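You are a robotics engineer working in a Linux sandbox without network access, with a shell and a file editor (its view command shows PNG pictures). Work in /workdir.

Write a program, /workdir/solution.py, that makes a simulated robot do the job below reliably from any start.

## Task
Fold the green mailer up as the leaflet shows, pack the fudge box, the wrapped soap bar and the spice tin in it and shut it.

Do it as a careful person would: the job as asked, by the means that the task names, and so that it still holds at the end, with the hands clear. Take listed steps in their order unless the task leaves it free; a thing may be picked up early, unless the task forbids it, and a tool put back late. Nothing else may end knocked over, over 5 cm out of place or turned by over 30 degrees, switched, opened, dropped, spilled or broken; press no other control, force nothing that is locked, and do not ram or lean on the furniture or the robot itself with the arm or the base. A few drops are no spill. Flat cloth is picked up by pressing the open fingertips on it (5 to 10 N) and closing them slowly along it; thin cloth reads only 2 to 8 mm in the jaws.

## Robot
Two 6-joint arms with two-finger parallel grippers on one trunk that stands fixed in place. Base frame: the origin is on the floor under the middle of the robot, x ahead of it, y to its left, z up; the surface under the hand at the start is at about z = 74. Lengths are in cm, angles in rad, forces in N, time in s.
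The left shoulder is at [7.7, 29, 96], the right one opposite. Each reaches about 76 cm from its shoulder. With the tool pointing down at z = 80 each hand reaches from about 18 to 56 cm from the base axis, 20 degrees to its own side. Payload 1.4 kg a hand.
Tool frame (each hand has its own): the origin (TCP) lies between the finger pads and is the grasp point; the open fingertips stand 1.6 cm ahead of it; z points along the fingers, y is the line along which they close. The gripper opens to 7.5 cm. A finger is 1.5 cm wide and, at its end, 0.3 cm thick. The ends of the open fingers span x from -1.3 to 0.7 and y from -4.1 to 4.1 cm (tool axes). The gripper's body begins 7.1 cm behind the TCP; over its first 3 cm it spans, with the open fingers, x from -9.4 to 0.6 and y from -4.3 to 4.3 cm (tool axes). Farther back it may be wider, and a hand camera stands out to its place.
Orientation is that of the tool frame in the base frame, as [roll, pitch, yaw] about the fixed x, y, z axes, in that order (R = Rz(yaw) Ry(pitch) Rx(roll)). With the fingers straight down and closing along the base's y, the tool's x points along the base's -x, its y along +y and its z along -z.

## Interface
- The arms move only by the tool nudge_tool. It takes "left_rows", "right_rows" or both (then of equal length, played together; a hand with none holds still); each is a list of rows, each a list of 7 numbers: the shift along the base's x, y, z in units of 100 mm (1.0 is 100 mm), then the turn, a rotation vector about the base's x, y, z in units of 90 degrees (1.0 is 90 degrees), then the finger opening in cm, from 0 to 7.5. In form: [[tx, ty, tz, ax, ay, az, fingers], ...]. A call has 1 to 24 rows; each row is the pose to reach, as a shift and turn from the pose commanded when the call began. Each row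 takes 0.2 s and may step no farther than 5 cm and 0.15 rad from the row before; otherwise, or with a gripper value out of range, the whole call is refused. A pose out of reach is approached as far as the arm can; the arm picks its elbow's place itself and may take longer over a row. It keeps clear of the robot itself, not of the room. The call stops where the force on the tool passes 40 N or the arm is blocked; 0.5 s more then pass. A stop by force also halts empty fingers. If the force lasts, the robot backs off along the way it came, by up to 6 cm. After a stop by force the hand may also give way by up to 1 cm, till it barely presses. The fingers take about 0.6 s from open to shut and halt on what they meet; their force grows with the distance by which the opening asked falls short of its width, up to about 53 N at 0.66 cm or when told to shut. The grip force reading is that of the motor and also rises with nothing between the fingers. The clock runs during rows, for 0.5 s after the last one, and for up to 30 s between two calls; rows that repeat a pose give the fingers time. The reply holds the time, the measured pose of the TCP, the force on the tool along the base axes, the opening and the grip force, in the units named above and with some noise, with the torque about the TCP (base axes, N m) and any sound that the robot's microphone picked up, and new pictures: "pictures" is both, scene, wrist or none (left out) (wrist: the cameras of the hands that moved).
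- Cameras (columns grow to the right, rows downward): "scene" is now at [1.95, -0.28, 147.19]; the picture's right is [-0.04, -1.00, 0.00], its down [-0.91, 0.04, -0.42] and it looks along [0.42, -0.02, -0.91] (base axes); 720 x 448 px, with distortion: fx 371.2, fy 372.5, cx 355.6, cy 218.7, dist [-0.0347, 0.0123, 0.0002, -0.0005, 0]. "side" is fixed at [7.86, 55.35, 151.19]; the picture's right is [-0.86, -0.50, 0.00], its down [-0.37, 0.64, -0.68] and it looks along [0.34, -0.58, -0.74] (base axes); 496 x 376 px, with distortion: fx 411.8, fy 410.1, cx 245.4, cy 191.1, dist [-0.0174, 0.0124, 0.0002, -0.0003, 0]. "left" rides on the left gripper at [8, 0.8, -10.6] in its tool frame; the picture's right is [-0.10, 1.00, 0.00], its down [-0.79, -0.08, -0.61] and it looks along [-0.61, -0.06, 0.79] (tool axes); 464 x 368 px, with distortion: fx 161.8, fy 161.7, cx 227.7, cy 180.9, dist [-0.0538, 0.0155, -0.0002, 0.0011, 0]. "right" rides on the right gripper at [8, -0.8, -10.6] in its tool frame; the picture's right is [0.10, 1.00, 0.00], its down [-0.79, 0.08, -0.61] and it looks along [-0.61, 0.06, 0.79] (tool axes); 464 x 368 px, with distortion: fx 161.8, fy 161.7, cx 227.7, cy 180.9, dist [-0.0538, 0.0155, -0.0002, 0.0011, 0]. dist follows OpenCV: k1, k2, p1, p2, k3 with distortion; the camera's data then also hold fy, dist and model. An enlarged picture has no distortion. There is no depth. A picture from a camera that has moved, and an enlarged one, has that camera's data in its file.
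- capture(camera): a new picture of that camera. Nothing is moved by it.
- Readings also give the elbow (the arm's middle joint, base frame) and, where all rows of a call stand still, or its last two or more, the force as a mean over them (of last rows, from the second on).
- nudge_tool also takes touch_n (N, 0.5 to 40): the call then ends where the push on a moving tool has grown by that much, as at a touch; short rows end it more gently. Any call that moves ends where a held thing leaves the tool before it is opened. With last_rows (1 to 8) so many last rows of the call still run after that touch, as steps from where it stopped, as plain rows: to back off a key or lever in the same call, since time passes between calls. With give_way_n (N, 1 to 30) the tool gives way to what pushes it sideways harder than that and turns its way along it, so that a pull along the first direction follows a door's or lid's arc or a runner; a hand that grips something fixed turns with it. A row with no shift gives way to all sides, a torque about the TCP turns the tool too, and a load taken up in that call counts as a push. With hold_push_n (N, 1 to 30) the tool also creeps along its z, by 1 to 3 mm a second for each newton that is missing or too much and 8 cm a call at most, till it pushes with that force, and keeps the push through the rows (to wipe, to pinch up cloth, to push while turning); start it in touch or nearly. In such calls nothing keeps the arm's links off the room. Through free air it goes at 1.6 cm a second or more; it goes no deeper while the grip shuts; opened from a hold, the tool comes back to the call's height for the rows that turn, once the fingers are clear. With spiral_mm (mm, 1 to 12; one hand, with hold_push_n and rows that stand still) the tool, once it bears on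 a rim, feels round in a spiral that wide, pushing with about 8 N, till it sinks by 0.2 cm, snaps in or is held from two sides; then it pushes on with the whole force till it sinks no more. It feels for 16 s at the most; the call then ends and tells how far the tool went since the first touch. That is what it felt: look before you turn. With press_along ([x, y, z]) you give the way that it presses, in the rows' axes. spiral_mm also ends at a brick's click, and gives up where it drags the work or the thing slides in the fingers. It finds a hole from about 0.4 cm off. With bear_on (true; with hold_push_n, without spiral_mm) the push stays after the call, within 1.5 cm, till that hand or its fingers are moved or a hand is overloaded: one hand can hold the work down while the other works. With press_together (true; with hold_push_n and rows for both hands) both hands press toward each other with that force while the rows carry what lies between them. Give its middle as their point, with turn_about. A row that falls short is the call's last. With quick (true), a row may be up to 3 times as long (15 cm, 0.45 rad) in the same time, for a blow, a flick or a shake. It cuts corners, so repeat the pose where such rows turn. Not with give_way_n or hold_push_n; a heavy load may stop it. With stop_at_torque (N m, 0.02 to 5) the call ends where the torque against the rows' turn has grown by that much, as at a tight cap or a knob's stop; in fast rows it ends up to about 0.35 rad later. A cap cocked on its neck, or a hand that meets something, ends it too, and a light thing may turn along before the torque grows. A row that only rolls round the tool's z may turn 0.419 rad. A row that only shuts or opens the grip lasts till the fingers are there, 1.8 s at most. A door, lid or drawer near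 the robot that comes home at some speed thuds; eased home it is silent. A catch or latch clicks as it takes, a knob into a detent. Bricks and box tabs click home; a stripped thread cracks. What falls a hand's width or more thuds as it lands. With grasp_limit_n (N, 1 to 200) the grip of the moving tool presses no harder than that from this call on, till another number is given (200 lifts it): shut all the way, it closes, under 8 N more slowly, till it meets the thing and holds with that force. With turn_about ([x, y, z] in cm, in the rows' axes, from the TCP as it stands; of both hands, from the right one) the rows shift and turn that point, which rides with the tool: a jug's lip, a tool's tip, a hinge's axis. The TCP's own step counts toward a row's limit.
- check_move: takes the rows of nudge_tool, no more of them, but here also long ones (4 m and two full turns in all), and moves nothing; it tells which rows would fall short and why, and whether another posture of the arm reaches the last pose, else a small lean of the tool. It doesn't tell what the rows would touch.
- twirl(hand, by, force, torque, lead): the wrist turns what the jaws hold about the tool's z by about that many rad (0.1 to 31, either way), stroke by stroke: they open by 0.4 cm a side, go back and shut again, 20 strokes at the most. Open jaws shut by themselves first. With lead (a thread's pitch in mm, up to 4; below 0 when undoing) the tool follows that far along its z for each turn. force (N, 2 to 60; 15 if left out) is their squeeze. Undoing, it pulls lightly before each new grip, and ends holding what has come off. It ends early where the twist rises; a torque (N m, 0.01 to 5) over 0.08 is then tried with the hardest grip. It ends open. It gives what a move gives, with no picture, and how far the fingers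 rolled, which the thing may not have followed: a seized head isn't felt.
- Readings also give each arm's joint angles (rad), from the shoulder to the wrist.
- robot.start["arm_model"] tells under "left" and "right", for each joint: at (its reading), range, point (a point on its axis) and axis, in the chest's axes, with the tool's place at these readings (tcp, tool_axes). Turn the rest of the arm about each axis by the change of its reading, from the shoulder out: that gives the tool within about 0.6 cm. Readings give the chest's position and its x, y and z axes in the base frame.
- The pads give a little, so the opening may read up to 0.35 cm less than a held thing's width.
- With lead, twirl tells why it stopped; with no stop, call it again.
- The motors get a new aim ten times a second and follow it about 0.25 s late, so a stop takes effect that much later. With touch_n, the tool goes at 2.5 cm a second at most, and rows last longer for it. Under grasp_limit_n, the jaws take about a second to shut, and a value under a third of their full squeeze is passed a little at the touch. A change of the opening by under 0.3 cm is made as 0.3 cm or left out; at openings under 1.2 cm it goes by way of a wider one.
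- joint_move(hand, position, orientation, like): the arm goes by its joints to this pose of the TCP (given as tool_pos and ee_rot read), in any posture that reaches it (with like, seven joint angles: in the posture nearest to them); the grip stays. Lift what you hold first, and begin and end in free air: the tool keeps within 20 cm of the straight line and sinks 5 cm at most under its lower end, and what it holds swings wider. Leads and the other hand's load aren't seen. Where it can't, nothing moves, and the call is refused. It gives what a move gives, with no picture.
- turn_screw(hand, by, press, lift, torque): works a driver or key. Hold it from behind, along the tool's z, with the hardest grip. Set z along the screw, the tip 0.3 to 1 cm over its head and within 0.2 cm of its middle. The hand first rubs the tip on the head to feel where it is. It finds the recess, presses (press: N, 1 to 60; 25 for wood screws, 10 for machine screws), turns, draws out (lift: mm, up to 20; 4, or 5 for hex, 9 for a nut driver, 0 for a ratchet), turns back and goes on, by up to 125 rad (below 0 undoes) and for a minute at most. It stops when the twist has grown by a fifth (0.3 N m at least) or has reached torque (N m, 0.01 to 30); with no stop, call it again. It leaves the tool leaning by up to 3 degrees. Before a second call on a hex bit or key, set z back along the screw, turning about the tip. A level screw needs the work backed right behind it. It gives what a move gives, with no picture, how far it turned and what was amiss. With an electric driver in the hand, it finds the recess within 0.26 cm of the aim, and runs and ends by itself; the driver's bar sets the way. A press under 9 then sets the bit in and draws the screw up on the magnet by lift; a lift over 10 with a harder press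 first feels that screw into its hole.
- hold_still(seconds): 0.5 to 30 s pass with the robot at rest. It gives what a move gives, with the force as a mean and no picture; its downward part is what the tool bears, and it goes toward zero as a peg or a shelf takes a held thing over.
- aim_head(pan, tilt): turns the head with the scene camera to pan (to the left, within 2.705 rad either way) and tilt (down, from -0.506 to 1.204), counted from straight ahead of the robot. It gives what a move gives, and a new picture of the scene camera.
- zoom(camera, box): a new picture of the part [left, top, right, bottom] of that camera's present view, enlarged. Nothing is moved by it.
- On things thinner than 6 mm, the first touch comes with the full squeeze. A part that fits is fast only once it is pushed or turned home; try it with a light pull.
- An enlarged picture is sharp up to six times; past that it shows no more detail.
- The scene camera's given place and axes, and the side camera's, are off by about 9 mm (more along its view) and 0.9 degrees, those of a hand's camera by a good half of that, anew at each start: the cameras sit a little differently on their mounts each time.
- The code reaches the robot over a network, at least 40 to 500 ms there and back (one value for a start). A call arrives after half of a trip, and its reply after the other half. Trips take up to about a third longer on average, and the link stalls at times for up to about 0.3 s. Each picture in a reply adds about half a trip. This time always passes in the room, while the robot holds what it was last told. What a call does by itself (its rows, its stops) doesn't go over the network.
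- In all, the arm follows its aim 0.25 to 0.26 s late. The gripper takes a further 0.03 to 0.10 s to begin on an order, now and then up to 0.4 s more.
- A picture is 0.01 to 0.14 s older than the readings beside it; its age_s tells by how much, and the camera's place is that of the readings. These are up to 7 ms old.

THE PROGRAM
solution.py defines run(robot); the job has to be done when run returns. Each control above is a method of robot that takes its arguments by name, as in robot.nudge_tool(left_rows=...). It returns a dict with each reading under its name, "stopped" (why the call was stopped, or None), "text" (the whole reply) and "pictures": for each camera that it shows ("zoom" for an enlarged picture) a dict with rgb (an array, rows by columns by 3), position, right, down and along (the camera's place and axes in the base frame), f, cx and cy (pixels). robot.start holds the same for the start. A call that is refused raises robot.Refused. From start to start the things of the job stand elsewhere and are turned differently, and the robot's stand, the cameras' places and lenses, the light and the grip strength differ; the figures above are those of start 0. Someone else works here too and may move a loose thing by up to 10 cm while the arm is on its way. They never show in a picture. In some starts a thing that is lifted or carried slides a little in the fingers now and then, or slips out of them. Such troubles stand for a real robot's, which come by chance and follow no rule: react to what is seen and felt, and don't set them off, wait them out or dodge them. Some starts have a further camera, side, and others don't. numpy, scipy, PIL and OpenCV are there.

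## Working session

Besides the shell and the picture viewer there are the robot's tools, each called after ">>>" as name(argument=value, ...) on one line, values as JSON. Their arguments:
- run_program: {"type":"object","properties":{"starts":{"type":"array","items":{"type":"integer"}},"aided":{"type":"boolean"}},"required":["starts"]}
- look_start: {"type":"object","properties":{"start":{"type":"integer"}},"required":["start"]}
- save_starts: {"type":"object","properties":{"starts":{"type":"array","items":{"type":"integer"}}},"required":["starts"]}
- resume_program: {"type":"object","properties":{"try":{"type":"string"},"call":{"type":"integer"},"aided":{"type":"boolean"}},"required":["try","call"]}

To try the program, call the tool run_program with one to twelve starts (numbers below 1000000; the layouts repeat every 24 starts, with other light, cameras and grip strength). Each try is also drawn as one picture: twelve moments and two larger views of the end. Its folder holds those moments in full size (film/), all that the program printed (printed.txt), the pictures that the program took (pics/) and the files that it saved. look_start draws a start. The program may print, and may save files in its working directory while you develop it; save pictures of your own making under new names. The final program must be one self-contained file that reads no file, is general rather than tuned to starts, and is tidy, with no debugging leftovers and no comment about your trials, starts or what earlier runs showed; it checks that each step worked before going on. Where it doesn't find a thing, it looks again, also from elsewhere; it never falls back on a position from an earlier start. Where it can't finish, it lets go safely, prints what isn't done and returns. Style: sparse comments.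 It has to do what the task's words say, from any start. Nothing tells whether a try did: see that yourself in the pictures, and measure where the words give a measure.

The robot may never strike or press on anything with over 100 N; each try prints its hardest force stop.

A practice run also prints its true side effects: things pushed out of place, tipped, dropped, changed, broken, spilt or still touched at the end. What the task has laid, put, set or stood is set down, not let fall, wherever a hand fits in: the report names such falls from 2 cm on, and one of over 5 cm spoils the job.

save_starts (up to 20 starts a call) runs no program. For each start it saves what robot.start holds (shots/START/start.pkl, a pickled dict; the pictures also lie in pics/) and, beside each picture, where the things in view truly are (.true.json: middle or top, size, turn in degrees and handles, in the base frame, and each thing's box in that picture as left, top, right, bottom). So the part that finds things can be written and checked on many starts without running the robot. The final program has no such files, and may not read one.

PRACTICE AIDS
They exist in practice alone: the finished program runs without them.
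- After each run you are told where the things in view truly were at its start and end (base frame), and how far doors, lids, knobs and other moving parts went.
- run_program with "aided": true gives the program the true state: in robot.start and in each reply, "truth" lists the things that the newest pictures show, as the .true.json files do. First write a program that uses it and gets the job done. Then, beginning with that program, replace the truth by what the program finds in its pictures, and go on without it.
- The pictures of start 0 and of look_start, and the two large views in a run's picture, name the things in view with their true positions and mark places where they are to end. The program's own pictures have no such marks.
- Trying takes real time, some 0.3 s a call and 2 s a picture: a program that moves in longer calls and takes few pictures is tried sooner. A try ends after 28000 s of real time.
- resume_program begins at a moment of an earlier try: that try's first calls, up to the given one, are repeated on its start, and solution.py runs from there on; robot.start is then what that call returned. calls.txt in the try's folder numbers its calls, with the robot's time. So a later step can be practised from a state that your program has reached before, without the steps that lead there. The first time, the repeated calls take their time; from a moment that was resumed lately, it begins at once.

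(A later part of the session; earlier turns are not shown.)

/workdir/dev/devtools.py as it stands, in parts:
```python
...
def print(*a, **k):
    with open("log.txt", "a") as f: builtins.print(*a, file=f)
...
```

```bash
cd /workdir && sed -n 330,660p dev/steps1.py; cat dev/plan.py
```

```text
    checkpoint(b, "pinched")
def hold_in(b, m, h):
    hold_down(b, m, h, 5.3, -0.7, 20, **INBOX)
def swap(b, m, h):
    """Hand h takes over the holding."""
    aside(b, m, h); let_up(b, OTHER[h]); aside(b, m, OTHER[h]); hold_in(b, m, h)
    return see(b, "held", side=False)
def astride(m, h, z, grip, press=0, v=0, **k):
    return m.goal(h, A(9.5, v - 0.5 * max(z - 0.3, 0), z), *tilted(0, 27), grip, A(0, 0, -press), **k)
def hold_astride(b, m, h):
    b.move(speed=3, **{h: [astride(m, h, 11, 4.5, by_joints=True), astride(m, h, 2, 4.5)]})
    b.hold = astride(m, h, 0.4, 4.5, 18)
    b.move(speed=1, **{h: [astride(m, h, 0.4, 4.5), b.hold]})
def clamp(b, m, h):
    b.move(speed=1, rest=3, **{h: [astride(m, h, 0.7, 4.5), astride(m, h, 0.7, 2), astride(m, h, 0.7, 1), astride(m, h, 0.7, 0)]})
    b.hold = astride(m, h, 0.4, 0, 15)
    b.move(speed=1, **{h: [b.hold]})
def nudge_walls(b, m, h):
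    def front(v, z=4.5, f=0): return m.goal(h, A(6, v, z), slant(20, 10), FRONT, 0, A(0, f, 0))
    b.move(speed=3, **{h: [front(-10, 11), front(-10)]})
    b.move(speed=1.5, **{h: [front(-5.3, f=2)]}); print(tips(b, m)); b.robot.state()
    b.move(speed=2.5, **{h: [front(-8), front(-8, 11)]})
    def top(w, up=0, off=0, f=0, **k):
        a = rad(w); r = 20.3 + up
        return m.goal(h, A(4.5, 5.65 + r * np.cos(a) + off, r * np.sin(a)), slant(30, 15), OUTWARD, 7.5, A(0, -f, 0), at=A(0, 0, 1.6), **k)
    w = m.fold["back"] + m.fold["lid"] * 0.7
    b.move(speed=3, **{h: [m.goal(h, A(16, -3, 24), slant(30, 15), OUTWARD, 7.5, by_joints=True), top(w, 5), top(w)]})
    b.move(speed=1.5, **{h: [top(85, off=-3.75, f=0.5), top(102, off=-3.75, f=1)]}); print(tips(b, m)); see(b, "pulled", 20)
    b.move(speed=2, **{h: [top(88), top(88, 5), m.goal(h, A(18, 0, 24), slant(30, 15), OUTWARD, 7.5)]})
def ear_grip(m, h, wall, w, grip, press=0, u=9.7):
    s = 1 if wall == "back" else -1; a = rad(w)
    tilt = 40 - 0.7 * (92 - w) if wall == "back" else 18 + 0.7 * (92 - w)
    tcp = A(u, s * (5.65 + 2.6 * np.cos(a) - 3.7 * np.sin(a)), 0.15 + 2.6 * np.sin(a) + 3.7 * np.cos(a))
    return m.goal(h, tcp, *tilted(0, tilt), grip, A(0, 0, -press), at=A(0, 0, 0))
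def set_wall(b, m, h, wall):
    w = np.clip(m.fold[wall], 55, 88)
    b.move(speed=1.5, **{h: [ear_grip(m, h, wall, w, 4, u=9.9)]})
    b.move(speed=1, rest=4, grasp_limit_n=15, **{h: [ear_grip(m, h, wall, w, 2), ear_grip(m, h, wall, w, 0)]}); print(tips(b, m, [h]), b.reply[h + "_gripper_force"]); b.robot.state()
    b.move(speed=1, rest=2, **{h: [ear_grip(m, h, wall, (w + 92) / 2, 0, 6), ear_grip(m, h, wall, 92, 0, 11 if wall == "front" else 16)]}); print(tips(b, m, [h]), b.reply[h + "_gripper_force"]); b.robot.state()
def free_wall(b, m, h, wall):
    b.move(speed=1, rest=2, grasp_limit_n=200, **{h: [ear_grip(m, h, wall, 90, 0), ear_grip(m, h, wall, 90, 4)]})
def roll_at(m, h, u, z, out, grip, fu=0, fz=0):
    return m.goal(h, A(u, 0.3, z), *tilted(out, 27), grip, A(fu, 0, fz), at=A(0, -grip / 2, 1.6))
def roll_legs(b, m, h, legs):
    for leg in legs:
        b.move(speed=1, **{h: [roll_at(m, h, *p) for p in leg]}); print(tips(b, m, [h])); b.robot.state()
def half_roll(b, m, h):
    b.move(speed=3, **{h: [roll_at(m, h, 23, 9, 40, 4.5), roll_at(m, h, 20.5, 4, 55, 4.5)]})
    roll_legs(b, m, h, ([(13.6, 4, 55, 4.5, -1.5, 0), (12, 4.6, 42, 4.5, -1.5, -1)], [(10.6, 4.6, 28, 4.5, -1.5, -2), (10.5, 4.6, 25, 4.5, -0.5, -2)]))
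def full_roll(b, m, h):
    roll_legs(b, m, h, ([(10.3, 3.8, 10, 4.5, -1, -4)], [(10.1, 3, 3, 3.8, 0, -4)], [(10.1, 2.4, 0, 2.5, 0, -3)], [(10.1, 2.4, 0, 1.3, 0, -2)] * 3))
def roll_at(m, h, u, z, out, grip, fu=0, fz=0):
    return m.goal(h, A(u, np.interp(out, [28, 55], [3.1, 1.5]), z), *tilted(out, np.interp(out, [0, 28, 55], [49, 42, 30])), grip, A(fu, 0, fz), at=A(0, -grip / 2, 1.6))
def seat(b, m, h):
    def at(z, grip, fz=0): return m.goal(h, A(9.55, 3.1, z), *tilted(0, 49), grip, A(0, 0, fz))
    def show():
        a = b.arm[h]; print("palm", np.round(m.R.T @ (a.p + a.R @ PALM - m.origin), 1), tips(b, m, [h]), b.reply[h + "_gripper_force"]); b.robot.state()
    b.arm[h].contact = PALM
    for fz, grip in ((-6, 1.2), (-13, 1.2), (-20, 1.2), (-25, 1.2), (-20, 0.6), (-20, 1.2)):
        b.move(speed=1, rest=4, **{h: [at(1.4, grip, fz)]}); show()
        if "click" in b.reply["text"]: break
    see(b, "seated", 18)
    b.move(speed=1, **{h: [at(1.6, 1.2)]}); b.arm[h].contact = TIP
def seat(b, m, h):
    def at(z, grip, fz=0): return m.goal(h, A(9.55, 3.1, z), *tilted(0, 49), grip, A(0, 0, fz))
    def show():
        a = b.arm[h]; print("palm", np.round(m.R.T @ (a.p + a.R @ PALM - m.origin), 1), tips(b, m, [h]), b.reply[h + "_gripper_force"]); b.robot.state()
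    b.arm[h].contact = PALM
    for z, fz, grip in ((2.2, 0, 0.6), (2.2, 0, 1.2), (1.6, -12, 1.2), (1.6, -22, 1.2), (1.6, -20, 0.6), (1.8, -3, 0.6), (1.8, -3, 1.2), (1.6, -22, 1.2), (1.6, -20, 0.6), (1.8, -3, 0.6), (1.8, -3, 1.2), (1.6, -22, 1.2)):
        b.move(speed=1, rest=4, **{h: [at(z, grip, fz)]}); show()
        if "click" in b.reply["text"]: break
    see(b, "seated", 18)
    b.move(speed=1, **{h: [at(1.6, 1.2)]}); b.arm[h].contact = TIP
def ridge(m, h, z, grip, fz=0, out=0, **k): return m.goal(h, A(9.55, 3.1 - 1.15 * max(z - 2.5, 0), z), *tilted(out, 49), grip, A(0, 0, fz), **k)
def seat(b, m, h):
    def show():
        a = b.arm[h]; print("palm", np.round(m.R.T @ (a.p + a.R @ PALM - m.origin), 1), tips(b, m, [h]), b.reply[h + "_gripper_force"]); b.robot.state()
    b.arm[h].contact = PALM
    for z, fz, grip in ((2.2, 0, 0.6), (2.2, 0, 1.2), (1.6, -12, 1.2), (1.6, -22, 1.2), (1.6, -20, 0.6), (1.8, -3, 0.6), (1.8, -3, 1.2), (1.6, -24, 1.2)):
        b.move(speed=1, rest=4, **{h: [ridge(m, h, z, grip, fz)]}); show()
        if "click" in b.reply["text"]: break
    b.move(speed=1, **{h: [ridge(m, h, 1.6, 1.2)]}); b.arm[h].contact = TIP
def leave_side(b, m, h):
    b.move(speed=1.5, **{h: [ridge(m, h, 2.5, 3), ridge(m, h, 8.5, 3)]})
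def wing_back(b, m, h):
    def at(v, f=0, **k): return m.goal(h, A(12.8, v, 12.5), slant(25, 55), FRONT, 0, A(0, f, 0), **k)
    b.move(speed=3, **{h: [at(1, by_joints=True)]})
    b.move(speed=1.5, **{h: [at(4.5), at(9, 3)]}); print(tips(b, m)); b.robot.state()
    b.move(speed=2.5, **{h: [at(2)]}); aside(b, m, h)
def seat(b, m, h):
    def show():
        a = b.arm[h]; print("palm", np.round(m.R.T @ (a.p + a.R @ PALM - m.origin), 1), tips(b, m, [h]), b.reply[h + "_gripper_force"]); b.robot.state()
    b.arm[h].contact = PALM
    for z, fz, limit in ((2.2, 0, 30), (2.2, 0, 7), (1.6, -12, 7), (1.6, -22, 7), (1.8, -3, 30), (1.8, -3, 10), (1.6, -24, 10), (1.6, -24, 4)):
        b.move(speed=1, rest=4, grasp_limit_n=limit, **{h: [ridge(m, h, z, 0, fz)]}); show()
        if "click" in b.reply["text"]: break
    b.move(speed=1, grasp_limit_n=200, **{h: [ridge(m, h, 1.6, 1.2)]}); b.arm[h].contact = TIP
def seat(b, m, h, limit=6):
    def show():
        a = b.arm[h]; print("palm", np.round(m.R.T @ (a.p + a.R @ PALM - m.origin), 1), tips(b, m, [h]), b.reply[h + "_gripper_force"]); b.robot.state()
    b.arm[h].contact = PALM
    for z, fz, grip in ((2.2, 0, 1.6), (2.2, 0, 0), (1.6, -12, 0), (1.6, -22, 0), (1.6, -25, 0), (1.6, -20, 1.3), (1.6, -20, 0), (1.8, -3, 1.3), (1.8, -3, 0), (1.6, -24, 0)):
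        b.arm[h].grip = grip
        b.move(speed=1, rest=5, grasp_limit_n=limit, **{h: [ridge(m, h, z, grip, fz)]}); show()
        if "click" in b.reply["text"]: break
    b.move(speed=1, grasp_limit_n=200, **{h: [ridge(m, h, 1.6, 1.2)]}); b.arm[h].contact = TIP
def pack(b, m, h, name, u, width, side, az=0):
    t = b.robot.things[name]; c = A(*t["centre"])
    if name == "spice tin": x = A(0, 1, 0) if az else A(-1, 0, 0)
    else: a = rad(t["yaw"]); x = -A(np.cos(a), np.sin(a), 0)
    tilt, off = (10, 0) if name == "spice tin" else (24, 1.3)
    G = frame([0, 0, 1], x); held = G.T @ frame(-x * np.sin(rad(tilt)) - A(0, 0, np.cos(rad(tilt))), x); at = A(off, 0, 2.1)
    def goal(foot, G, grip, **k): return Goal(foot + G @ at, G @ held, grip, **k)
    foot = A(c[0], c[1], TABLE)
    b.move(speed=3, **{h: [goal(foot + A(0, 0, 10), G, 7.5, by_joints=True)]})
    if np.linalg.norm(A(*b.robot.things[name]["centre"]) - c) > 0.5: return pack(b, m, h, name, u, width, side, az)
    b.move(speed=3, **{h: [goal(foot, G, 7.5)]}); b.settle(h)
    b.fingers(rest=6, grasp_limit_n=20, **{h: 0}); print(name, b.arm[h].width, b.reply[h + "_gripper_force"], b.robot.things[name]["centre"])
    K = m.R @ rot([0, 1, 0], rad(side)) @ frame([0, 0, 1], A(-1, 0, 0) if az else FRONT)
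    to = m.point(u, 0.5, 0.4 + abs(np.sin(rad(side))) * width / 2)
    up = m.R @ A(np.sin(rad(side)) * 8, -0.8, 9)
    b.move(speed=2, **{h: [goal(foot + A(0, 0, 11), G, 0), goal(m.point(SIDE[h] * 24, -3, 12), K, 0, by_joints=True), goal(to + up + m.R @ A(0, -3, 1), K, 0, by_joints=True), goal(to + up, K, 0)]}); b.settle(h)
    b.move(speed=1.2, **{h: [goal(to, K, 0)]}); b.settle(h); print(tips(b, m, [h]))
    t = b.robot.things[name]; print(m.R.T @ (A(*t["centre"]) - m.origin), t["yaw"], t["tilt"], t["foot_top_z"]); b.robot.state()
    b.fingers(rest=3, grasp_limit_n=200, **{h: width + 0.7})
    b.move(speed=1.5, **{h: [goal(to + up, K, width + 0.7)]})
    b.move(speed=3, **{h: [m.goal(h, A(6, -7, 13), slant(0, 10), FRONT, 7.5), m.goal(h, A(26, -7, 14), A(0, 0, -1), FRONT, 7.5, by_joints=True)]})
    m = see(b, "packed", 18, side=False); t = b.robot.things[name]; print(m.R.T @ (A(*t["centre"]) - m.origin), t["yaw"], t["tilt"])
    return m
def lid_axes(phi):
    a = rad(phi); return A(0, -np.sin(a), np.cos(a)), A(0, -np.cos(a), -np.sin(a))
LID_HINGE = A(0, 5.65, 6.25)
def wing_at(phi, alpha, d, r):
    up, inner = lid_axes(phi); along = OUTWARD * np.cos(rad(alpha)) + inner * np.sin(rad(alpha)); normal = inner * np.cos(rad(alpha)) - OUTWARD * np.sin(rad(alpha))
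    return LID_HINGE + A(8.73, 0, 0) + up * r + along * d, along, normal, up
def wing_grip(m, h, alpha, grip, d=4.0, slope=55, phi=0, **k):
    p, along, normal, up = wing_at(phi, alpha, d, 7.2)
    z = -(up * np.cos(rad(slope)) + along * np.sin(rad(slope)))
    return m.goal(h, p, z, along, grip, at=A(0, 0, 0), **k)
def flap_grip(m, h, phi, theta, grip, s=3.3, u=3, skew=0, press=0, **k):
    e = lid_axes(theta)[0]; p = LID_HINGE + lid_axes(phi)[0] * 11.05 + e * s + A(u, 0, 0)
    return m.goal(h, p, -(e * np.cos(rad(skew)) + OUTWARD * np.sin(rad(skew))), OUTWARD * (1 if skew < 20 else -1), grip, A(0, 0, -press), at=A(0, 0, 0), **k)
def bend_wings(b, m):
    a0 = {h: m.fold[h + " wing"] for h in HANDS}; phi = m.fold["lid"]
    b.move(speed=3, **seq(lambda h: m.goal(h, A(24, 2, 17), lean(45), OUTWARD, 6, by_joints=True), lambda h: wing_grip(m, h, 0, 6, d=8), lambda h: wing_grip(m, h, 0, 6)))
    b.fingers(left=0, right=0, rest=5); print(tips(b, m)); b.robot.state()
    for leg in (((20, 20), (45, 45), (65, 65)), ((65, 85), (65, 102)), ((82, 82), (102, 65)), ((78, 58), (54, 54))):
        b.move(speed=1.5, **seq(*[lambda h, a=a: wing_grip(m, h, a[h == "right"], 0) for a in leg])); print(tips(b, m)); b.robot.state()
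    b.fingers(left=3, right=3, rest=3)
    b.move(speed=2.5, **seq(lambda h: wing_grip(m, h, 52, 3, d=10), lambda h: m.goal(h, A(24, -4, 16), lean(20), FRONT, 0, by_joints=True)))
def bend_flap(b, m, h):
    def at(th, grip, s=3.3, press=0, phi=0, **k): return flap_grip(m, h, phi, th, grip, s, skew=10, press=press, **k)
    b.move(speed=3, **{h: [m.goal(h, A(14, -6, 25), slant(15, 40), OUTWARD, 6, by_joints=True), at(28, 6, 9), at(20, 6)]})
    b.move(speed=1, rest=3, **{h: [at(12, 2), at(12, 0)]}); print(tips(b, m, [h])); b.robot.state()
    for leg in ((25, 40), (55, 70, 84)):
        b.move(speed=1.5, **{h: [at(t, 0, press=5, phi=-t / 10) for t in leg]}); print(tips(b, m, [h])); b.robot.state()
    b.move(speed=2, **{h: [at(65, 0), at(45, 0), at(45, 3), at(45, 3, 9)]})
def press_flap(b, m, h):
    def at(tilt, back, f=0):
        e, inner = lid_axes(tilt); p = LID_HINGE + A(3, 0, 11.05) + e * back
        return m.goal(h, p, -(e * np.cos(rad(5)) + OUTWARD * np.sin(rad(5))), OUTWARD, 7.5, -e * f, at=A(0, 3.1, -7.1))
    b.move(speed=2, **{h: [at(12, 15), at(5, 6)]}); print(tips(b, m, [h])); b.robot.state()
    b.arm[h].contact = PALM
    for leg in ([(5, 3, 4)], [(8, 1.5, 4)], [(18, 0.6, 4)], [(32, 0.4, 4)]):
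        b.move(speed=1, **{h: [at(*p) for p in leg]}); print(tips(b, m, [h])); b.robot.state()
    see(b, "pressed", 20)
    b.move(speed=2, **{h: [at(15, 2), at(10, 6), at(12, 14)]}); b.arm[h].contact = TIP
def wing_push(m, h, phi, alpha, gap=0, f=0, down=0, **k):
    p, along, normal, up = wing_at(phi, alpha, 2.4, 7.6)
    return m.goal(h, p - normal * (0.4 + gap), lean(52, 5), FRONT, 0, normal * f - A(0, 0, down), **k)
def lower_lid(b, m):
    a0 = {h: m.fold[h + " wing"] for h in HANDS}
    b.move(speed=3, **seq(lambda h: backed(wing_push(m, h, 0, a0[h], 1), 7, by_joints=True), lambda h: wing_push(m, h, 0, a0[h], 1)))
    for leg in ([(0, 60, 0, 1.5), (0, 80, 0, 3), (0, 102, 0, 5)], [(12, 102, 0, 5, 2), (25, 102, 0, 5, 2.5)], [(40, 100, 0, 5, 2.5), (52, 98, 0, 5, 2.5)]):
        b.move(speed=1, **seq(*[lambda h, p=p: wing_push(m, h, *p) for p in leg])); print(tips(b, m)); b.robot.state()
    b.move(speed=2, **seq(lambda h: wing_push(m, h, 50, 90, 1), lambda h: backed(wing_push(m, h, 50, 90, 1), 8)))
def flap_push(m, h, phi, beta, s=3.8, gap=0, f=0, drag=0, **k):
    up = lid_axes(phi)[0]; e, inner = lid_axes(phi + beta)
    return m.goal(h, LID_HINGE + A(2, 0, 0) + up * 11.05 + e * s - inner * (0.4 + gap), slant(22, 38), OUTWARD, 0, inner * f + e * drag, **k)
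def lid_push(m, h, phi, r=6.5, gap=0, f=0, **k):
    up, inner = lid_axes(phi)
    return m.goal(h, LID_HINGE + A(3, 0, 0) + up * r - inner * (0.4 + gap), slant(42, -5), FRONT, 0, inner * f, **k)
def tuck(b, m, h):
    o = OTHER[h]; p0, b0 = m.fold["lid"], m.fold["flap"]
    b.move(speed=3, **{h: [backed(flap_push(m, h, p0, b0, 4, 1.5), 5, by_joints=True), flap_push(m, h, p0, b0, 4, 1.5)], o: [backed(lid_push(m, o, p0, gap=1.5), 6, by_joints=True), lid_push(m, o, p0, gap=1.5)]})
    for leg in ([(p0, b0, 4, 0, 0.5), (p0, 60, 4, 0, 2.5, -1.5)], [(p0, 80, 3.8, 0, 4, -1)], [(p0, 100, 3.6, 0, 5), (p0, 118, 3.5, 0, 5.5, 1.5)]):
        b.move(speed=1, **{h: [flap_push(m, h, *p) for p in leg]}); print(tips(b, m, [h])); b.robot.state()
    for leg in ([(p0 + 3, 118, 2), (52, 118, 4)], [(62, 116, 4.5)], [(72, 110, 5)]):
        b.move(speed=1, **{h: [flap_push(m, h, p, q, 3.2, 0, 5, 1) for p, q, f in leg], o: [lid_push(m, o, p, f=f) for p, q, f in leg]}); print(tips(b, m)); b.robot.state()
    see(b, "tucked", 18); checkpoint(b, "tucked")
    b.move(speed=1, **{h: [flap_push(m, h, 72, 100, 2.6, 1.5), backed(flap_push(m, h, 72, 100, 2.6, 1.5), 8)]}); b.robot.state()
    for p, f in ((82, 7), (91, 12)):
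        b.move(speed=1, rest=2, **{o: [lid_push(m, o, p, f=f)]}); print(tips(b, m)); b.robot.state()
    b.move(speed=2, **{o: [lid_push(m, o, 90), backed(lid_push(m, o, 90), 8)]})
def fork(m, h, phi, beta, u, grip, along, lift=0, f=0, down=0, **k):
< truncated lines 196-221 >
...7, 3.4, tilt=45), at(85, 7, 3.4, tilt=45), at(60, 7, 5, tilt=45), m.goal(h, A(22, -6, 20), lean(30), FRONT, 7.5, by_joints=True)]})
def corner(m, h, phi, beta, s, r=6.5, gap=0, press=0, **k):
    front, inner = flap_point(phi, beta, s); up, down = lid_axes(phi)
    rear = LID_HINGE + A(3, 0, 0) + up * r - down * 0.15; d = rear - front
    tilt = np.degrees(np.arctan2(d[2], d[1])); z, x = across(tilt)
    return m.goal(h, (front + rear) / 2 - z * gap, z, x, min(7.5, np.linalg.norm(d) + gap / 3), A(0, 0, -press), **k)
def on_lid(m, h, phi, r=6.5, press=0, tilt=0, grip=7.5):
    up, down = lid_axes(phi)
    return m.goal(h, LID_HINGE + A(3, 0, 0) + up * r - down * 0.15, *across(tilt), grip, A(0, 0, -press), at=A(0, -grip / 2, 1.6))
def tuck(b, m, h):
    p0, b0 = m.fold["lid"], m.fold["flap"]
    b.move(speed=3, **{h: [m.goal(h, A(20, -3, 21), lean(25), OUTWARD, 7.5, by_joints=True), corner(m, h, p0, b0, 3.8, 7.5, 5.5, by_joints=True), corner(m, h, p0, b0, 3.8, 7.5, 0.5)]}); print(tips(b, m, [h])); b.robot.state()
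    for p, q, s, r, f in ((p0 + 6, b0 + 15, 3.8, 7.2, 2), (50, 105, 3.7, 6.8, 3), (57, 120, 3.6, 6.5, 3.5), (66, 120, 3.2, 6.5, 4), (74, 115, 2.4, 6.5, 4)):
        b.move(speed=1, rest=1, **{h: [corner(m, h, p, q, s, r, press=f)]}); print(tips(b, m, [h])); b.robot.state()
    see(b, "tucked", 18); checkpoint(b, "tucked")
    for leg in ([(76, 6.5, 4, 3, 4.6), (78, 6.5, 5, 0, 7.5)], [(86, 6.5, 7)], [(93, 6.5, 12)]):
        b.move(speed=1, rest=2, **{h: [on_lid(m, h, *p) for p in leg]}); print(tips(b, m, [h])); b.robot.state()
    b.move(speed=2, **{h: [on_lid(m, h, 90), raised(on_lid(m, h, 90), 8)]})
def jaws(m, h, phi, u, front, grip, r=6.8, slope=58, force=(0, 0, 0), twist=0, **k):
    """front fingertip at u, `front` ahead of the lid's plane"""
    up, inner = lid_axes(phi); up2 = lid_axes(phi + twist)[0]
    z = -(OUTWARD * np.sin(rad(slope)) + up2 * np.cos(rad(slope)))
    return m.goal(h, LID_HINGE + A(u, 0, 0) + up * r + inner * front, z, up2, grip, force, at=A(0, -grip / 2, 1.6), **k)
def lower_lid(b, m):
    p0 = m.fold["lid"]
    def go(speed, *ps, rest=0, **k):
        b.move(speed=speed, rest=rest, **seq(*[lambda h, p=p: jaws(m, h, *p, **k) for p in ps])); print(tips(b, m)); b.robot.state()
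    b.move(speed=3, **seq(lambda h: jaws(m, h, p0, 21, 1.5, 3.5, r=10, by_joints=True), lambda h: jaws(m, h, p0, 13, 1.5, 3.5)))
    b.settle(*HANDS)
    go(1, (p0, 10.6, 2, 3.6), (p0, 8.7, 3, 4.3))
    go(1, (p0, 5.7, 3, 4.3))
    go(0.5, (p0, 5.7, 1.5, 2.2), (p0, 5.7, 0.5, 0.8), (p0, 5.7, 0.3, 0), rest=3)
    for ps in ((12, 25), (40, 56)):
        b.move(speed=1.5, **seq(*[lambda h, p=p: jaws(m, h, p, 5.7, 0.3, 0, force=-lid_axes(p)[0] * 3 + lid_axes(p)[1] * 1.5) for p in ps])); print(tips(b, m)); b.robot.state()
    see(b, "low", 20)
    go(1, (56, 5.7, 0.3, 0), (56, 5.7, 1.3, 1.6), rest=1)
    go(1, (56, 11, 1.3, 1.6))
    b.move(speed=3, **seq(lambda h: jaws(m, h, 45, 20, 1.3, 1.6), lambda h: m.goal(h, A(24, -3, 16), lean(25), FRONT, 7.5, by_joints=True)))
def lower_lid(b, m, g=1.3):
    p0 = m.fold["lid"]
    def go(speed, *ps, rest=0, **k):
        b.move(speed=speed, rest=rest, **seq(*[lambda h, p=p: jaws(m, h, *p, **k) for p in ps])); print(tips(b, m)); b.robot.state()
    b.move(speed=3, **seq(lambda h: jaws(m, h, p0, 21, 1.5, 3.5, r=10, by_joints=True), lambda h: jaws(m, h, p0, 13, 1.5, 3.5)))
    b.settle(*HANDS)
    go(1, (p0, 10.6, 2, 3.6), (p0, 8.7, 3, 4.3), (p0, 5.7, 3, 4.3))
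    go(0.5, (p0, 5.7, 1.8, 2.2), (p0, 5.7, g - 0.15, g), rest=3)
    for ps in ((12, 25), (40, 52, 62)):
        b.move(speed=1.5, **seq(*[lambda h, p=p: jaws(m, h, p, 5.7, g - 0.15, g, force=-lid_axes(p)[0] * 3 + lid_axes(p)[1] * 1.8) for p in ps])); print(tips(b, m)); b.robot.state()
    go(1, (50, 5.7, g, g + 0.3), (38, 5.7, 2.6, 3.8), rest=1)
    go(1, (38, 11, 2.2, 3.8))
    b.move(speed=3, **seq(lambda h: jaws(m, h, 35, 20, 2.2, 3.8), lambda h: m.goal(h, A(24, -3, 16), lean(25), FRONT, 7.5, by_joints=True)))
def corner(m, h, phi, beta, s, r, gap=0, press=0, least=5, **k):
    front, inner = flap_point(phi, beta, s); up, down = lid_axes(phi)
    rear = LID_HINGE + A(3, 0, 0) + up * r - down * 0.15; d = rear - front
    z, x = across(max(least, np.degrees(np.arctan2(d[2], d[1]))), 14); grip = min(7.5, np.linalg.norm(d) + gap / 2)
    return m.goal(h, front - z * gap, z, x, grip, A(0, 0, -press), at=A(0, grip / 2, 1.6), **k)
def tuck(b, m, h):
    p0, b0 = m.fold["lid"], m.fold["flap"]
    b.move(speed=3, **{h: [m.goal(h, A(18, -6, 20), slant(20, 20), OUTWARD, 7.5, by_joints=True), corner(m, h, p0, b0, 3.8, 7.5, 3.5, least=20, by_joints=True), corner(m, h, p0, b0, 3.8, 7.5, 0.5, least=15)]}); print(tips(b, m, [h])); b.robot.state()
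    for p, q, s, r, f in ((45, 85, 3.8, 7.5, 2), (52, 105, 3.7, 7, 3), (57, 116, 3.5, 6.5, 3.5), (64, 116, 3.1, 6.5, 4), (72, 114, 2.4, 6.5, 4)):
        b.move(speed=1, rest=1, **{h: [corner(m, h, p, q, s, r, press=f)]}); print(tips(b, m, [h])); see(b, "", 16)
    checkpoint(b, "tucked")
    for leg in ([(76, 6.5, 4, 5, 4.6), (78, 6.5, 5, 5, 7.5)], [(86, 6.5, 7, 0)], [(93, 6.5, 12, -5)]):
        b.move(speed=1, rest=2, **{h: [on_lid(m, h, *p) for p in leg]}); print(tips(b, m, [h])); b.robot.state()
    b.move(speed=2, **{h: [on_lid(m, h, 90), raised(on_lid(m, h, 90), 8)]})
def lower_lid(b, m, g=2.1, off=0):
    p0 = m.fold["lid"]
    def go(speed, *ps, rest=0, **k):
        b.move(speed=speed, rest=rest, **seq(*[lambda h, p=p: jaws(m, h, p[0], p[1], p[2] + off, p[3], **k) for p in ps])); print(tips(b, m)); b.robot.state()
    b.move(speed=3, **seq(lambda h: jaws(m, h, p0, 21, 3, 4.5, r=10, by_joints=True), lambda h: jaws(m, h, p0, 14, 3, 4.5)))
    b.settle(*HANDS)
    go(1, (p0, 11.5, 3, 4.5), (p0, 8.7, 2.9, 4.3))
    go(1, (p0, 7, 2.6, 3.6), (p0, 5.9, g - 0.15, g), rest=1)
    for ps in ((12, 25), (40, 52, 60)):
        b.move(speed=1.5, **seq(*[lambda h, p=p: jaws(m, h, p, 5.9, g - 0.15 + off, g, force=-lid_axes(p)[0] * 1.5 + lid_axes(p)[1] * np.interp(p, [0, 55], [0.3, 1.8])) for p in ps])); print(tips(b, m)); b.robot.state()
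    go(1, (50, 5.9, g, g + 0.2), (38, 6.5, 2.6, 3.8), rest=1)
    go(1, (38, 11, 2.4, 3.8))
    b.move(speed=3, **seq(lambda h: jaws(m, h, 35, 20, 2.2, 3.8), lambda h: m.goal(h, A(24, -3, 16), lean(25), FRONT, 7.5, by_joints=True)))
def tuck(b, m, h):
    p0, b0 = m.fold["lid"], m.fold["flap"]; p1 = max(p0, 30)
    b.move(speed=3, **{h: [m.goal(h, A(18, -6, 20), slant(20, 20), OUTWARD, 7.5, by_joints=True), corner(m, h, p0, b0, 3.8, 7.5, 3.5, least=20, by_joints=True), corner(m, h, p0, b0, 3.8, 7.5, 0.5, least=15)]}); print(tips(b, m, [h])); b.robot.state()
    for p, q, s, r, f in ((p1 + 8, 85, 3.8, 7, 1), (p1 + 12, 105, 3.7, 7, 1.5), (48, 124, 3.7, 7, 2), (60, 125, 3.6, 7, 3), (71, 125, 3.5, 7, 4)):
        b.move(speed=1, rest=1, **{h: [corner(m, h, p, q, s, r, press=f)]}); print(tips(b, m, [h])); b.robot.state()
    see(b, "", 16); checkpoint(b, "tucked")
    for leg in ([(73, 7, 4, 8, 4.6), (76, 7, 5, 3, 7.5)], [(86, 7, 7, 0)], [(93, 7, 12, -3)]):
        b.move(speed=1, rest=2, **{h: [on_lid(m, h, *p) for p in leg]}); print(tips(b, m, [h])); b.robot.state()
    b.move(speed=2, **{h: [on_lid(m, h, 90), raised(on_lid(m, h, 90), 8)]})
def corner(m, h, phi, beta, s, r, gap=0, press=0, least=0, dv=0, dz=0, **k):
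    front = flap_point(phi, beta, s)[0]; up, down = lid_axes(phi)
    d = LID_HINGE + up * r - down * 0.15 - front; tilt = max(least, np.degrees(np.arctan2(d[2], d[1])))
    reach = d @ down / (A(0, np.cos(rad(tilt)), np.sin(rad(tilt))) @ down)
    z, x = across(tilt, 16); grip = min(7.5, reach + gap)
    return m.goal(h, front + A(0, dv, dz), z, x, grip, A(0, 0, -press), at=A(0, grip / 2, 1.6), **k)
def tuck(b, m, h, **off):
    p0, b0 = m.fold["lid"], m.fold["flap"]; p1 = max(p0, 30)
    g = corner(m, h, p0, b0, 4, 5, 4, least=15, **off)
    b.move(speed=3, **{h: [m.goal(h, A(18, -6, 20), slant(20, 20), OUTWARD, 7.5, by_joints=True), backed(g, 3, by_joints=True), g]}); print(tips(b, m, [h])); b.robot.state()
    for p, q, s, r, gap, f, least in ((p1 + 8, 85, 4.1, 5, 1.5, 1, 8), (p1 + 12, 102, 4.2, 5, 0.7, 1.5, 0), (46, 114, 4.2, 5, 0, 1.5, 0), (50, 122, 4.1, 5, 0, 2, 0), (60, 122, 3.9, 5.5, 0, 3, 0), (71, 122, 3.6, 6, 0, 4, 0)):
        b.move(speed=1, rest=1, **{h: [corner(m, h, p, q, s, r, gap, f, least, **off)]}); print(tips(b, m, [h])); b.robot.state()
    see(b, "", 16); checkpoint(b, "tucked")
    for leg in ([(73, 6.3, 4, 8, 5.3), (76, 6.5, 5, 3, 7.5)], [(86, 7, 7, 0)], [(93, 7, 12, -3)]):
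        b.move(speed=1, rest=2, **{h: [on_lid(m, h, *p) for p in leg]}); print(tips(b, m, [h])); b.robot.state()
    b.move(speed=2, **{h: [on_lid(m, h, 90), raised(on_lid(m, h, 90), 8)]})
import pickle, sys
exec(open('/workdir/dev/core.py').read())
np.set_printoptions(precision=2, suppress=True, linewidth=200)
S0 = pickle.load(open('/workdir/shots/0/start.pkl', 'rb'))
KIN = {h: Kinematics(S0["arm_model"][h], np.array(S0["chest position"])) for h in HANDS}
PROF = np.array([(1.6, -0.7, 0.3), (0.7, -1.35, 0.42), (-1.2, -2.9, 0.75), (-3.5, -5.0, 1.4), (-5, -6.8, 2.1), (-6.5, -9.4, 2.7)])
def cloud(g, hand):
    """points, radii, distance behind the tip"""
    P = []
    for z in np.r_[1.6, 1.1, np.arange(0.5, -6.6, -0.7)]:
        x0 = np.interp(-z, -PROF[:, 0], PROF[:, 1]); t = np.interp(-z, -PROF[:, 0], PROF[:, 2])
        for x in np.linspace(x0, 0.6, int((0.6 - x0) / 0.9) + 2):
            for s in (-1, 1):
                P += [(x, s * (g / 2 + t), z, 0)] + ([(x, s * g / 2, z, 0)] if g > 0.5 or x in (x0, 0.6) else [])
    w = max(5, g / 2 + 2.7)
    for x in np.linspace(-9.6, 0.8, 9):
        for y in np.linspace(-w, w, 8):
            for z in (-7.1, -8.5, -10): P.append((x, y, z, 0))
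    for z in np.arange(-11, -18, -2.): P.append((-4.4, 0, z, 3.2))
    for x in np.arange(-1, 8, 1.): P.append((x, 0, -12.8, 0.7))
    P.append((8.7, -0.8 * SIDE[hand], -11.7, 2.2))
    return np.array(P)
_C = {}
def hand_cloud(hand, p, R, g, q=None):
    c = _C.get((g, hand))
    if c is None: c = _C[(g, hand)] = cloud(g, hand)
    P = c[:, :3] @ R.T + p; r = c[:, 3]; back = 1.6 - c[:, 2]
    if q is not None:
        pts = KIN[hand].chain(q)[2]
        ex = [(pts[5] + R[:, 2] * -3.6, 4.2), (pts[3] + (pts[5] - pts[3]) * 0.35, 4.5), (pts[3], 4.5)] + [(pts[2] + (pts[3] - pts[2]) * s, 4) for s in (0, .2, .4, .6, .8)]
        P = np.vstack([P, [e[0] for e in ex]]); r = np.r_[r, [e[1] for e in ex]]; back = np.r_[back, [25] * len(ex)]
    return P, r, back
def panel_dist(P, name, placed):
    """distance to the card, and signed height over its plane"""
    R, t = placed[name]; L = (P - t) @ R; poly = np.array([p for p in PANELS[name][3] if not (name == "front" and abs(p[0]) < 2)])
    e = np.roll(poly, -1, 0) - poly; d = L[:, None, :2] - poly
    s = np.clip((d * e).sum(2) / (e * e).sum(1), 0, 1); dd = np.linalg.norm(d - s[..., None] * e, axis=2).min(1)
    inside = (e[:, 0] * d[..., 1] - e[:, 1] * d[..., 0] >= 0).all(1)
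    return np.hypot(np.where(inside, 0, dd), L[:, 2]) - 0.15, L[:, 2], inside
def margin(hand, q):
    K = KIN[hand]; m = np.minimum(q - K.range[:, 0], K.range[:, 1] - q); m[2] = min(m[2], q[2] - 0.45)
    return m
def report(m, goals, tag="", skip=(), q0={}, minback=2.0):
    placed = m.placed(); out = tag; C = {}
    for h, g in goals.items():
        q, e = KIN[h].solve(g.p, g.R, q0.get(h, KIN[h].at))
        if e > 0.05: q, e = KIN[h].solve(g.p, g.R, KIN[h].at)
        q0[h] = q
        P, r, back = C[h] = hand_cloud(h, g.p, g.R, g.grip or 0, q)
        sel = back > minback; mm = margin(h, q)
        d = sorted(((panel_dist(P[sel], n, placed)[0] - r[sel]).min(), n) for n in PANELS if n not in skip)
        low = back > 6; keep = (back > 6) & (P[:, 2] - r < 93) & (np.arange(len(P)) < len(P) - 5)
        out += f" | {h[0]} ik{e:.1f} j{mm.argmin()}:{mm.min():.2f} tab{(P[low, 2] - r[low]).min() - 74:.1f} x{(P[keep, 0] - r[keep]).min() if keep.any() else 99:.0f}..{(P[:, 0] + r).max():.0f} " + ",".join(f"{n}:{v:.1f}" for v, n in d[:2])
    if len(C) == 2:
        (P, r, _), (Q, s, _) = C.values()
        out += f" | hands {(np.linalg.norm(P[:, None] - Q, axis=2) - r[:, None] - s).min():.1f}"
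    print(out)
def draw(m, goals, eye=(1, 0.0, -1), size=420, scale=7.5):
    F = frame(eye, [0, -1, 0] if abs(unit(eye)[1]) < 0.9 else [1, 0, 0]); F = np.stack([F[:, 0], np.cross(F[:, 2], F[:, 0]), F[:, 2]], 1)
    if F[2, 1] > 0: F = F * A(-1, -1, 1)
    c = m.point(0, 2, 7); im = np.full((size, size, 3), 235, np.uint8); items = []
    pr = lambda P: (P - c) @ F
    for n, (R, t) in m.placed().items():
        Q = pr(np.c_[PANELS[n][3], np.zeros(len(PANELS[n][3]))] @ R.T + t); items.append((Q[:, 2].mean(), 'p', Q, abs(R[:, 2] @ unit([.3, .5, 1]))))
    for h, g in goals.items():
        P, r, _ = hand_cloud(h, g.p, g.R, g.grip or 0, KIN[h].solve(g.p, g.R, KIN[h].at)[0])
        items += [(q[2], 's', q, (rr, h)) for q, rr in zip(pr(P), r)]
    for _, k, Q, a in sorted(items, key=lambda i: -i[0]):
        if k == 'p':
            pp = (Q[:, :2] * scale + size / 2).astype(np.int32); cv2.fillPoly(im, [pp], (60, int(110 + 100 * a), 60)); cv2.polylines(im, [pp], True, (0, 0, 0))
        else: cv2.circle(im, tuple((Q[:2] * scale + size / 2).astype(int)), max(1, int(a[0] * scale)), (200, 60, 0) if a[1] == 'left' else (0, 60, 200), 1)
    return im
from scipy.optimize import minimize
def xdir(a): return A(np.sin(rad(a)), -np.cos(rad(a)), 0)
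def score(m, h, g, other=None, skip=(), minback=2.5, why=False, contact=TIP):
    """smallest clearance, scaled by the expected error at that distance from the tip"""
    K = KIN[h]; q, e = K.solve(g.p, g.R, K.at); placed = m.placed()
    P, r, back = hand_cloud(h, g.p, g.R, g.grip or 0, q); tol = 0.5 + 0.06 * back; sel = back > minback
    s = {n: ((panel_dist(P[sel], n, placed)[0] - r[sel]) / tol[sel]).min() for n in PANELS if n not in skip and n != "base"}
    low = back > 4; s["table"] = ((P[low, 2] - r[low] - 74.3) / tol[low]).min()
    s["ik"] = margin(h, q).min() * 8 - e * 2
    pc, Rc = K.pose(q + K.levers(q, contact) @ g.force / 100 / Arm.STIFF); C, rc, bc = hand_cloud(h, pc, Rc, g.grip or 0)
    keep = (bc > 6) & (C[:, 2] - rc < 90); s["keep"] = (C[keep, 0] - rc[keep]).min() - 15.5 if keep.any() else 9
    if other is not None:
        o = OTHER[h]; Q, rq, _ = hand_cloud(o, other.p, other.R, other.grip or 0, KIN[o].solve(other.p, other.R, KIN[o].at)[0])
        s["hands"] = (np.linalg.norm(P[::2, None] - Q[::2], axis=2) - r[::2, None] - rq[::2]).min() - 2.5
    return " ".join(f"{n}:{v:.1f}" for n, v in sorted(s.items(), key=lambda i: i[1])[:3]) if why else min(s.values())
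def search(f, starts, step=15):
    out = []
    for x0 in starts:
        x0 = np.array(x0, float); r = minimize(lambda x: -f(x), x0, method="Nelder-Mead", options=dict(initial_simplex=np.vstack([x0, x0 + step * np.eye(len(x0))]), maxfev=90, xatol=1, fatol=0.02))
        out.append((round(-r.fun, 2), np.round(r.x)))
    return out
```

```bash
cd /workdir && sed -n 524,552p dev/steps1.py; python3 - <<'E'
import pickle, numpy as np, cv2
d=pickle.load(open('runs/078_start7/calib.pkl','rb'))
print(d.keys()); 
for k in ('scene','zoom'): print({a:(b if a!='rgb' else b.shape) for a,b in d[k].items()})
print({a:(b if a!='rgb' else b.shape) for a,b in d['shots'][0]['pic'].items()})
print(d['things']['green mailer']); print(d['after']['green mailer'])
ims=[d['shots'][i]['pic']['rgb'] for i in (0,1,2,4,9,10)]
o=np.vstack([np.hstack(ims[:3]),np.hstack(ims[3:])])
z=np.hstack([cv2.resize(d['scene']['rgb'],(696,433)),cv2.resize(d['zoom']['rgb'],(696,433))])
cv2.imwrite('pics/m.png',np.vstack([z,o])[:,:,::-1])
E
```

```text
def fork(m, h, phi, beta, u, grip, along, lift=0, f=0, down=0, **k):
    """upper fingertip on the flap (along > 0) or the lid (along < 0), lower one at u"""
    up, inner = lid_axes(phi); e, n = lid_axes(phi + beta)
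    p = LID_HINGE + up * 11.05 + (e if along > 0 else up) * along + A(u - grip * np.cos(rad(58)), 0, 0.15 + lift)
    return m.goal(h, p, lean(58), FRONT, grip, A(-f, 0, -down), at=A(0, grip / 2, 1.6), **k)
def lower_lid(b, m):
    b0 = m.fold["flap"]; s0 = 2.6 / np.sin(rad(b0))
    b.move(speed=3, **seq(lambda h: fork(m, h, 0, b0, 19, 7.5, s0, 1.2, by_joints=True), lambda h: fork(m, h, 0, b0, 13, 7.5, s0, 1.2)))
    for leg in ([(0, b0, 8.4, 7.5, s0, 1.2, 2.5)], [(3, 55, 8.4, 7.5, 3, 0, 2.5, 1.5), (8, 68, 8.4, 7.2, 2.2, 0, 2.5, 2)], [(18, 72, 8.4, 6.5, 1.2, 0, 2.5, 2.5)], [(32, 65, 8.4, 6, 0.4, 0, 2.5, 2.5)], [(45, 60, 8.4, 5.5, -0.3, 0, 2.5, 2)], [(60, 60, 8.5, 4.5, -1.2, 0, 2, 2)]):
        b.move(speed=1, **seq(*[lambda h, p=p: fork(m, h, *p) for p in leg])); print(tips(b, m)); b.robot.state()
    see(b, "low", 20)
    b.move(speed=2, **seq(lambda h: fork(m, h, 60, 60, 11, 7.5, -1.2, 3), lambda h: fork(m, h, 60, 60, 19, 7.5, -1.2, 5)))
def flap_point(phi, beta, s, u=3):
    e, inner = lid_axes(phi + beta)
    return LID_HINGE + A(u, 0, 0) + lid_axes(phi)[0] * 11.05 + e * s - inner * 0.15, inner
def across(tilt, out=10):
    e = lid_axes(tilt)[0]; return -(e * np.cos(rad(out)) + OUTWARD * np.sin(rad(out))), OUTWARD
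def bend_flap(b, m, h):
    def at(th, grip, s=2.6, press=0, phi=0, tilt=None, **k):
        p, inner = flap_point(phi, th - phi, s)
        return m.goal(h, p, *across(th if tilt is None else tilt), grip, A(0, 0, -press), at=A(0, -min(grip, 99 if tilt else 0) / 2, 1.6), **k)
    b.move(speed=3, **{h: [m.goal(h, A(14, -6, 25), slant(15, 40), OUTWARD, 6, by_joints=True), at(28, 6, 8), at(20, 6)]})
    b.move(speed=1, rest=3, **{h: [at(12, 2), at(12, 0)]}); print(tips(b, m, [h])); b.robot.state()
    b.move(speed=1.5, **{h: [at(t, 0, press=5, phi=-t / 20) for t in (25, 40, 55, 70, 82)]}); print(tips(b, m, [h])); b.robot.state()
    for leg in ([(82, 2, 2.8, 5, 0, 75), (88, 5, 3.2, 5, 0, 58)], [(105, 7, 3.4, 6, 0, 45)], [(122, 7, 3.4, 7, 0, 45)], [(140, 7, 3.4, 8, 0, 48)]):
        b.move(speed=1.2, **{h: [at(*p) for p in leg]}); print(tips(b, m, [h])); b.robot.state()
    b.move(speed=2, **{h: [at(115, 7, 3.4, tilt=45), at(85, 7, 3.4, tilt=45), at(60, 7, 5, tilt=45), m.goal(h, A(22, -6, 20), lean(30), FRONT, 7.5, by_joints=True)]})
def corner(m, h, phi, beta, s, r=6.5, gap=0, press=0, **k):
    front, inner = flap_point(phi, beta, s); up, down = lid_axes(phi)
dict_keys(['start', 'shots', 'scene', 'things', 'zoom', 'after'])
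{'position': array([ 2.1400e+00, -1.0000e-02,  1.4735e+02]), 'right': array([-0.0012, -1.    ,  0.    ]), 'down': array([-0.8995,  0.0011, -0.437 ]), 'along': array([ 4.370e-01, -5.000e-04, -8.995e-01]), 'f': 389.7, 'cx': 355.6, 'cy': 218.7, 'fy': 391.0, 'dist': array([-0.0347,  0.0123,  0.0002, -0.0005,  0.    ]), 'model': 'radial', 'age_s': 0.037, 'rgb': (448, 720, 3)}
{'position': array([ 2.1400e+00, -1.0000e-02,  1.4735e+02]), 'right': array([-0.0012, -1.    ,  0.    ]), 'down': array([-0.8995,  0.0011, -0.437 ]), 'along': array([ 4.370e-01, -5.000e-04, -8.995e-01]), 'f': 707.2, 'cx': 368.2, 'cy': 261.2, 'age_s': 0.021, 'rgb': (450, 720, 3)}
{'position': array([31.12,  8.94, 96.01]), 'right': array([0.0929, 0.9957, 0.0038]), 'down': array([ 0.7788, -0.075 ,  0.6228]), 'along': array([ 0.6203, -0.055 , -0.7824]), 'f': 161.8, 'cx': 227.7, 'cy': 180.9, 'fy': 161.7, 'dist': array([-0.0538,  0.0155, -0.0002,  0.0011,  0.    ]), 'model': 'radial', 'age_s': 0.021, 'rgb': (368, 464, 3)}
{'name': 'green mailer', 'centre': [36.7, -3.3, 74.1], 'size': [19.6, 11.3, 0.3], 'yaw': -53.0, 'tilt': 0, 'foot_top_z': [74.0, 74.3]}
{'name': 'green mailer', 'centre': [36.7, -3.3, 74.1], 'size': [19.6, 11.3, 0.3], 'yaw': -53.0, 'tilt': 0, 'foot_top_z': [74.0, 74.3]}
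```

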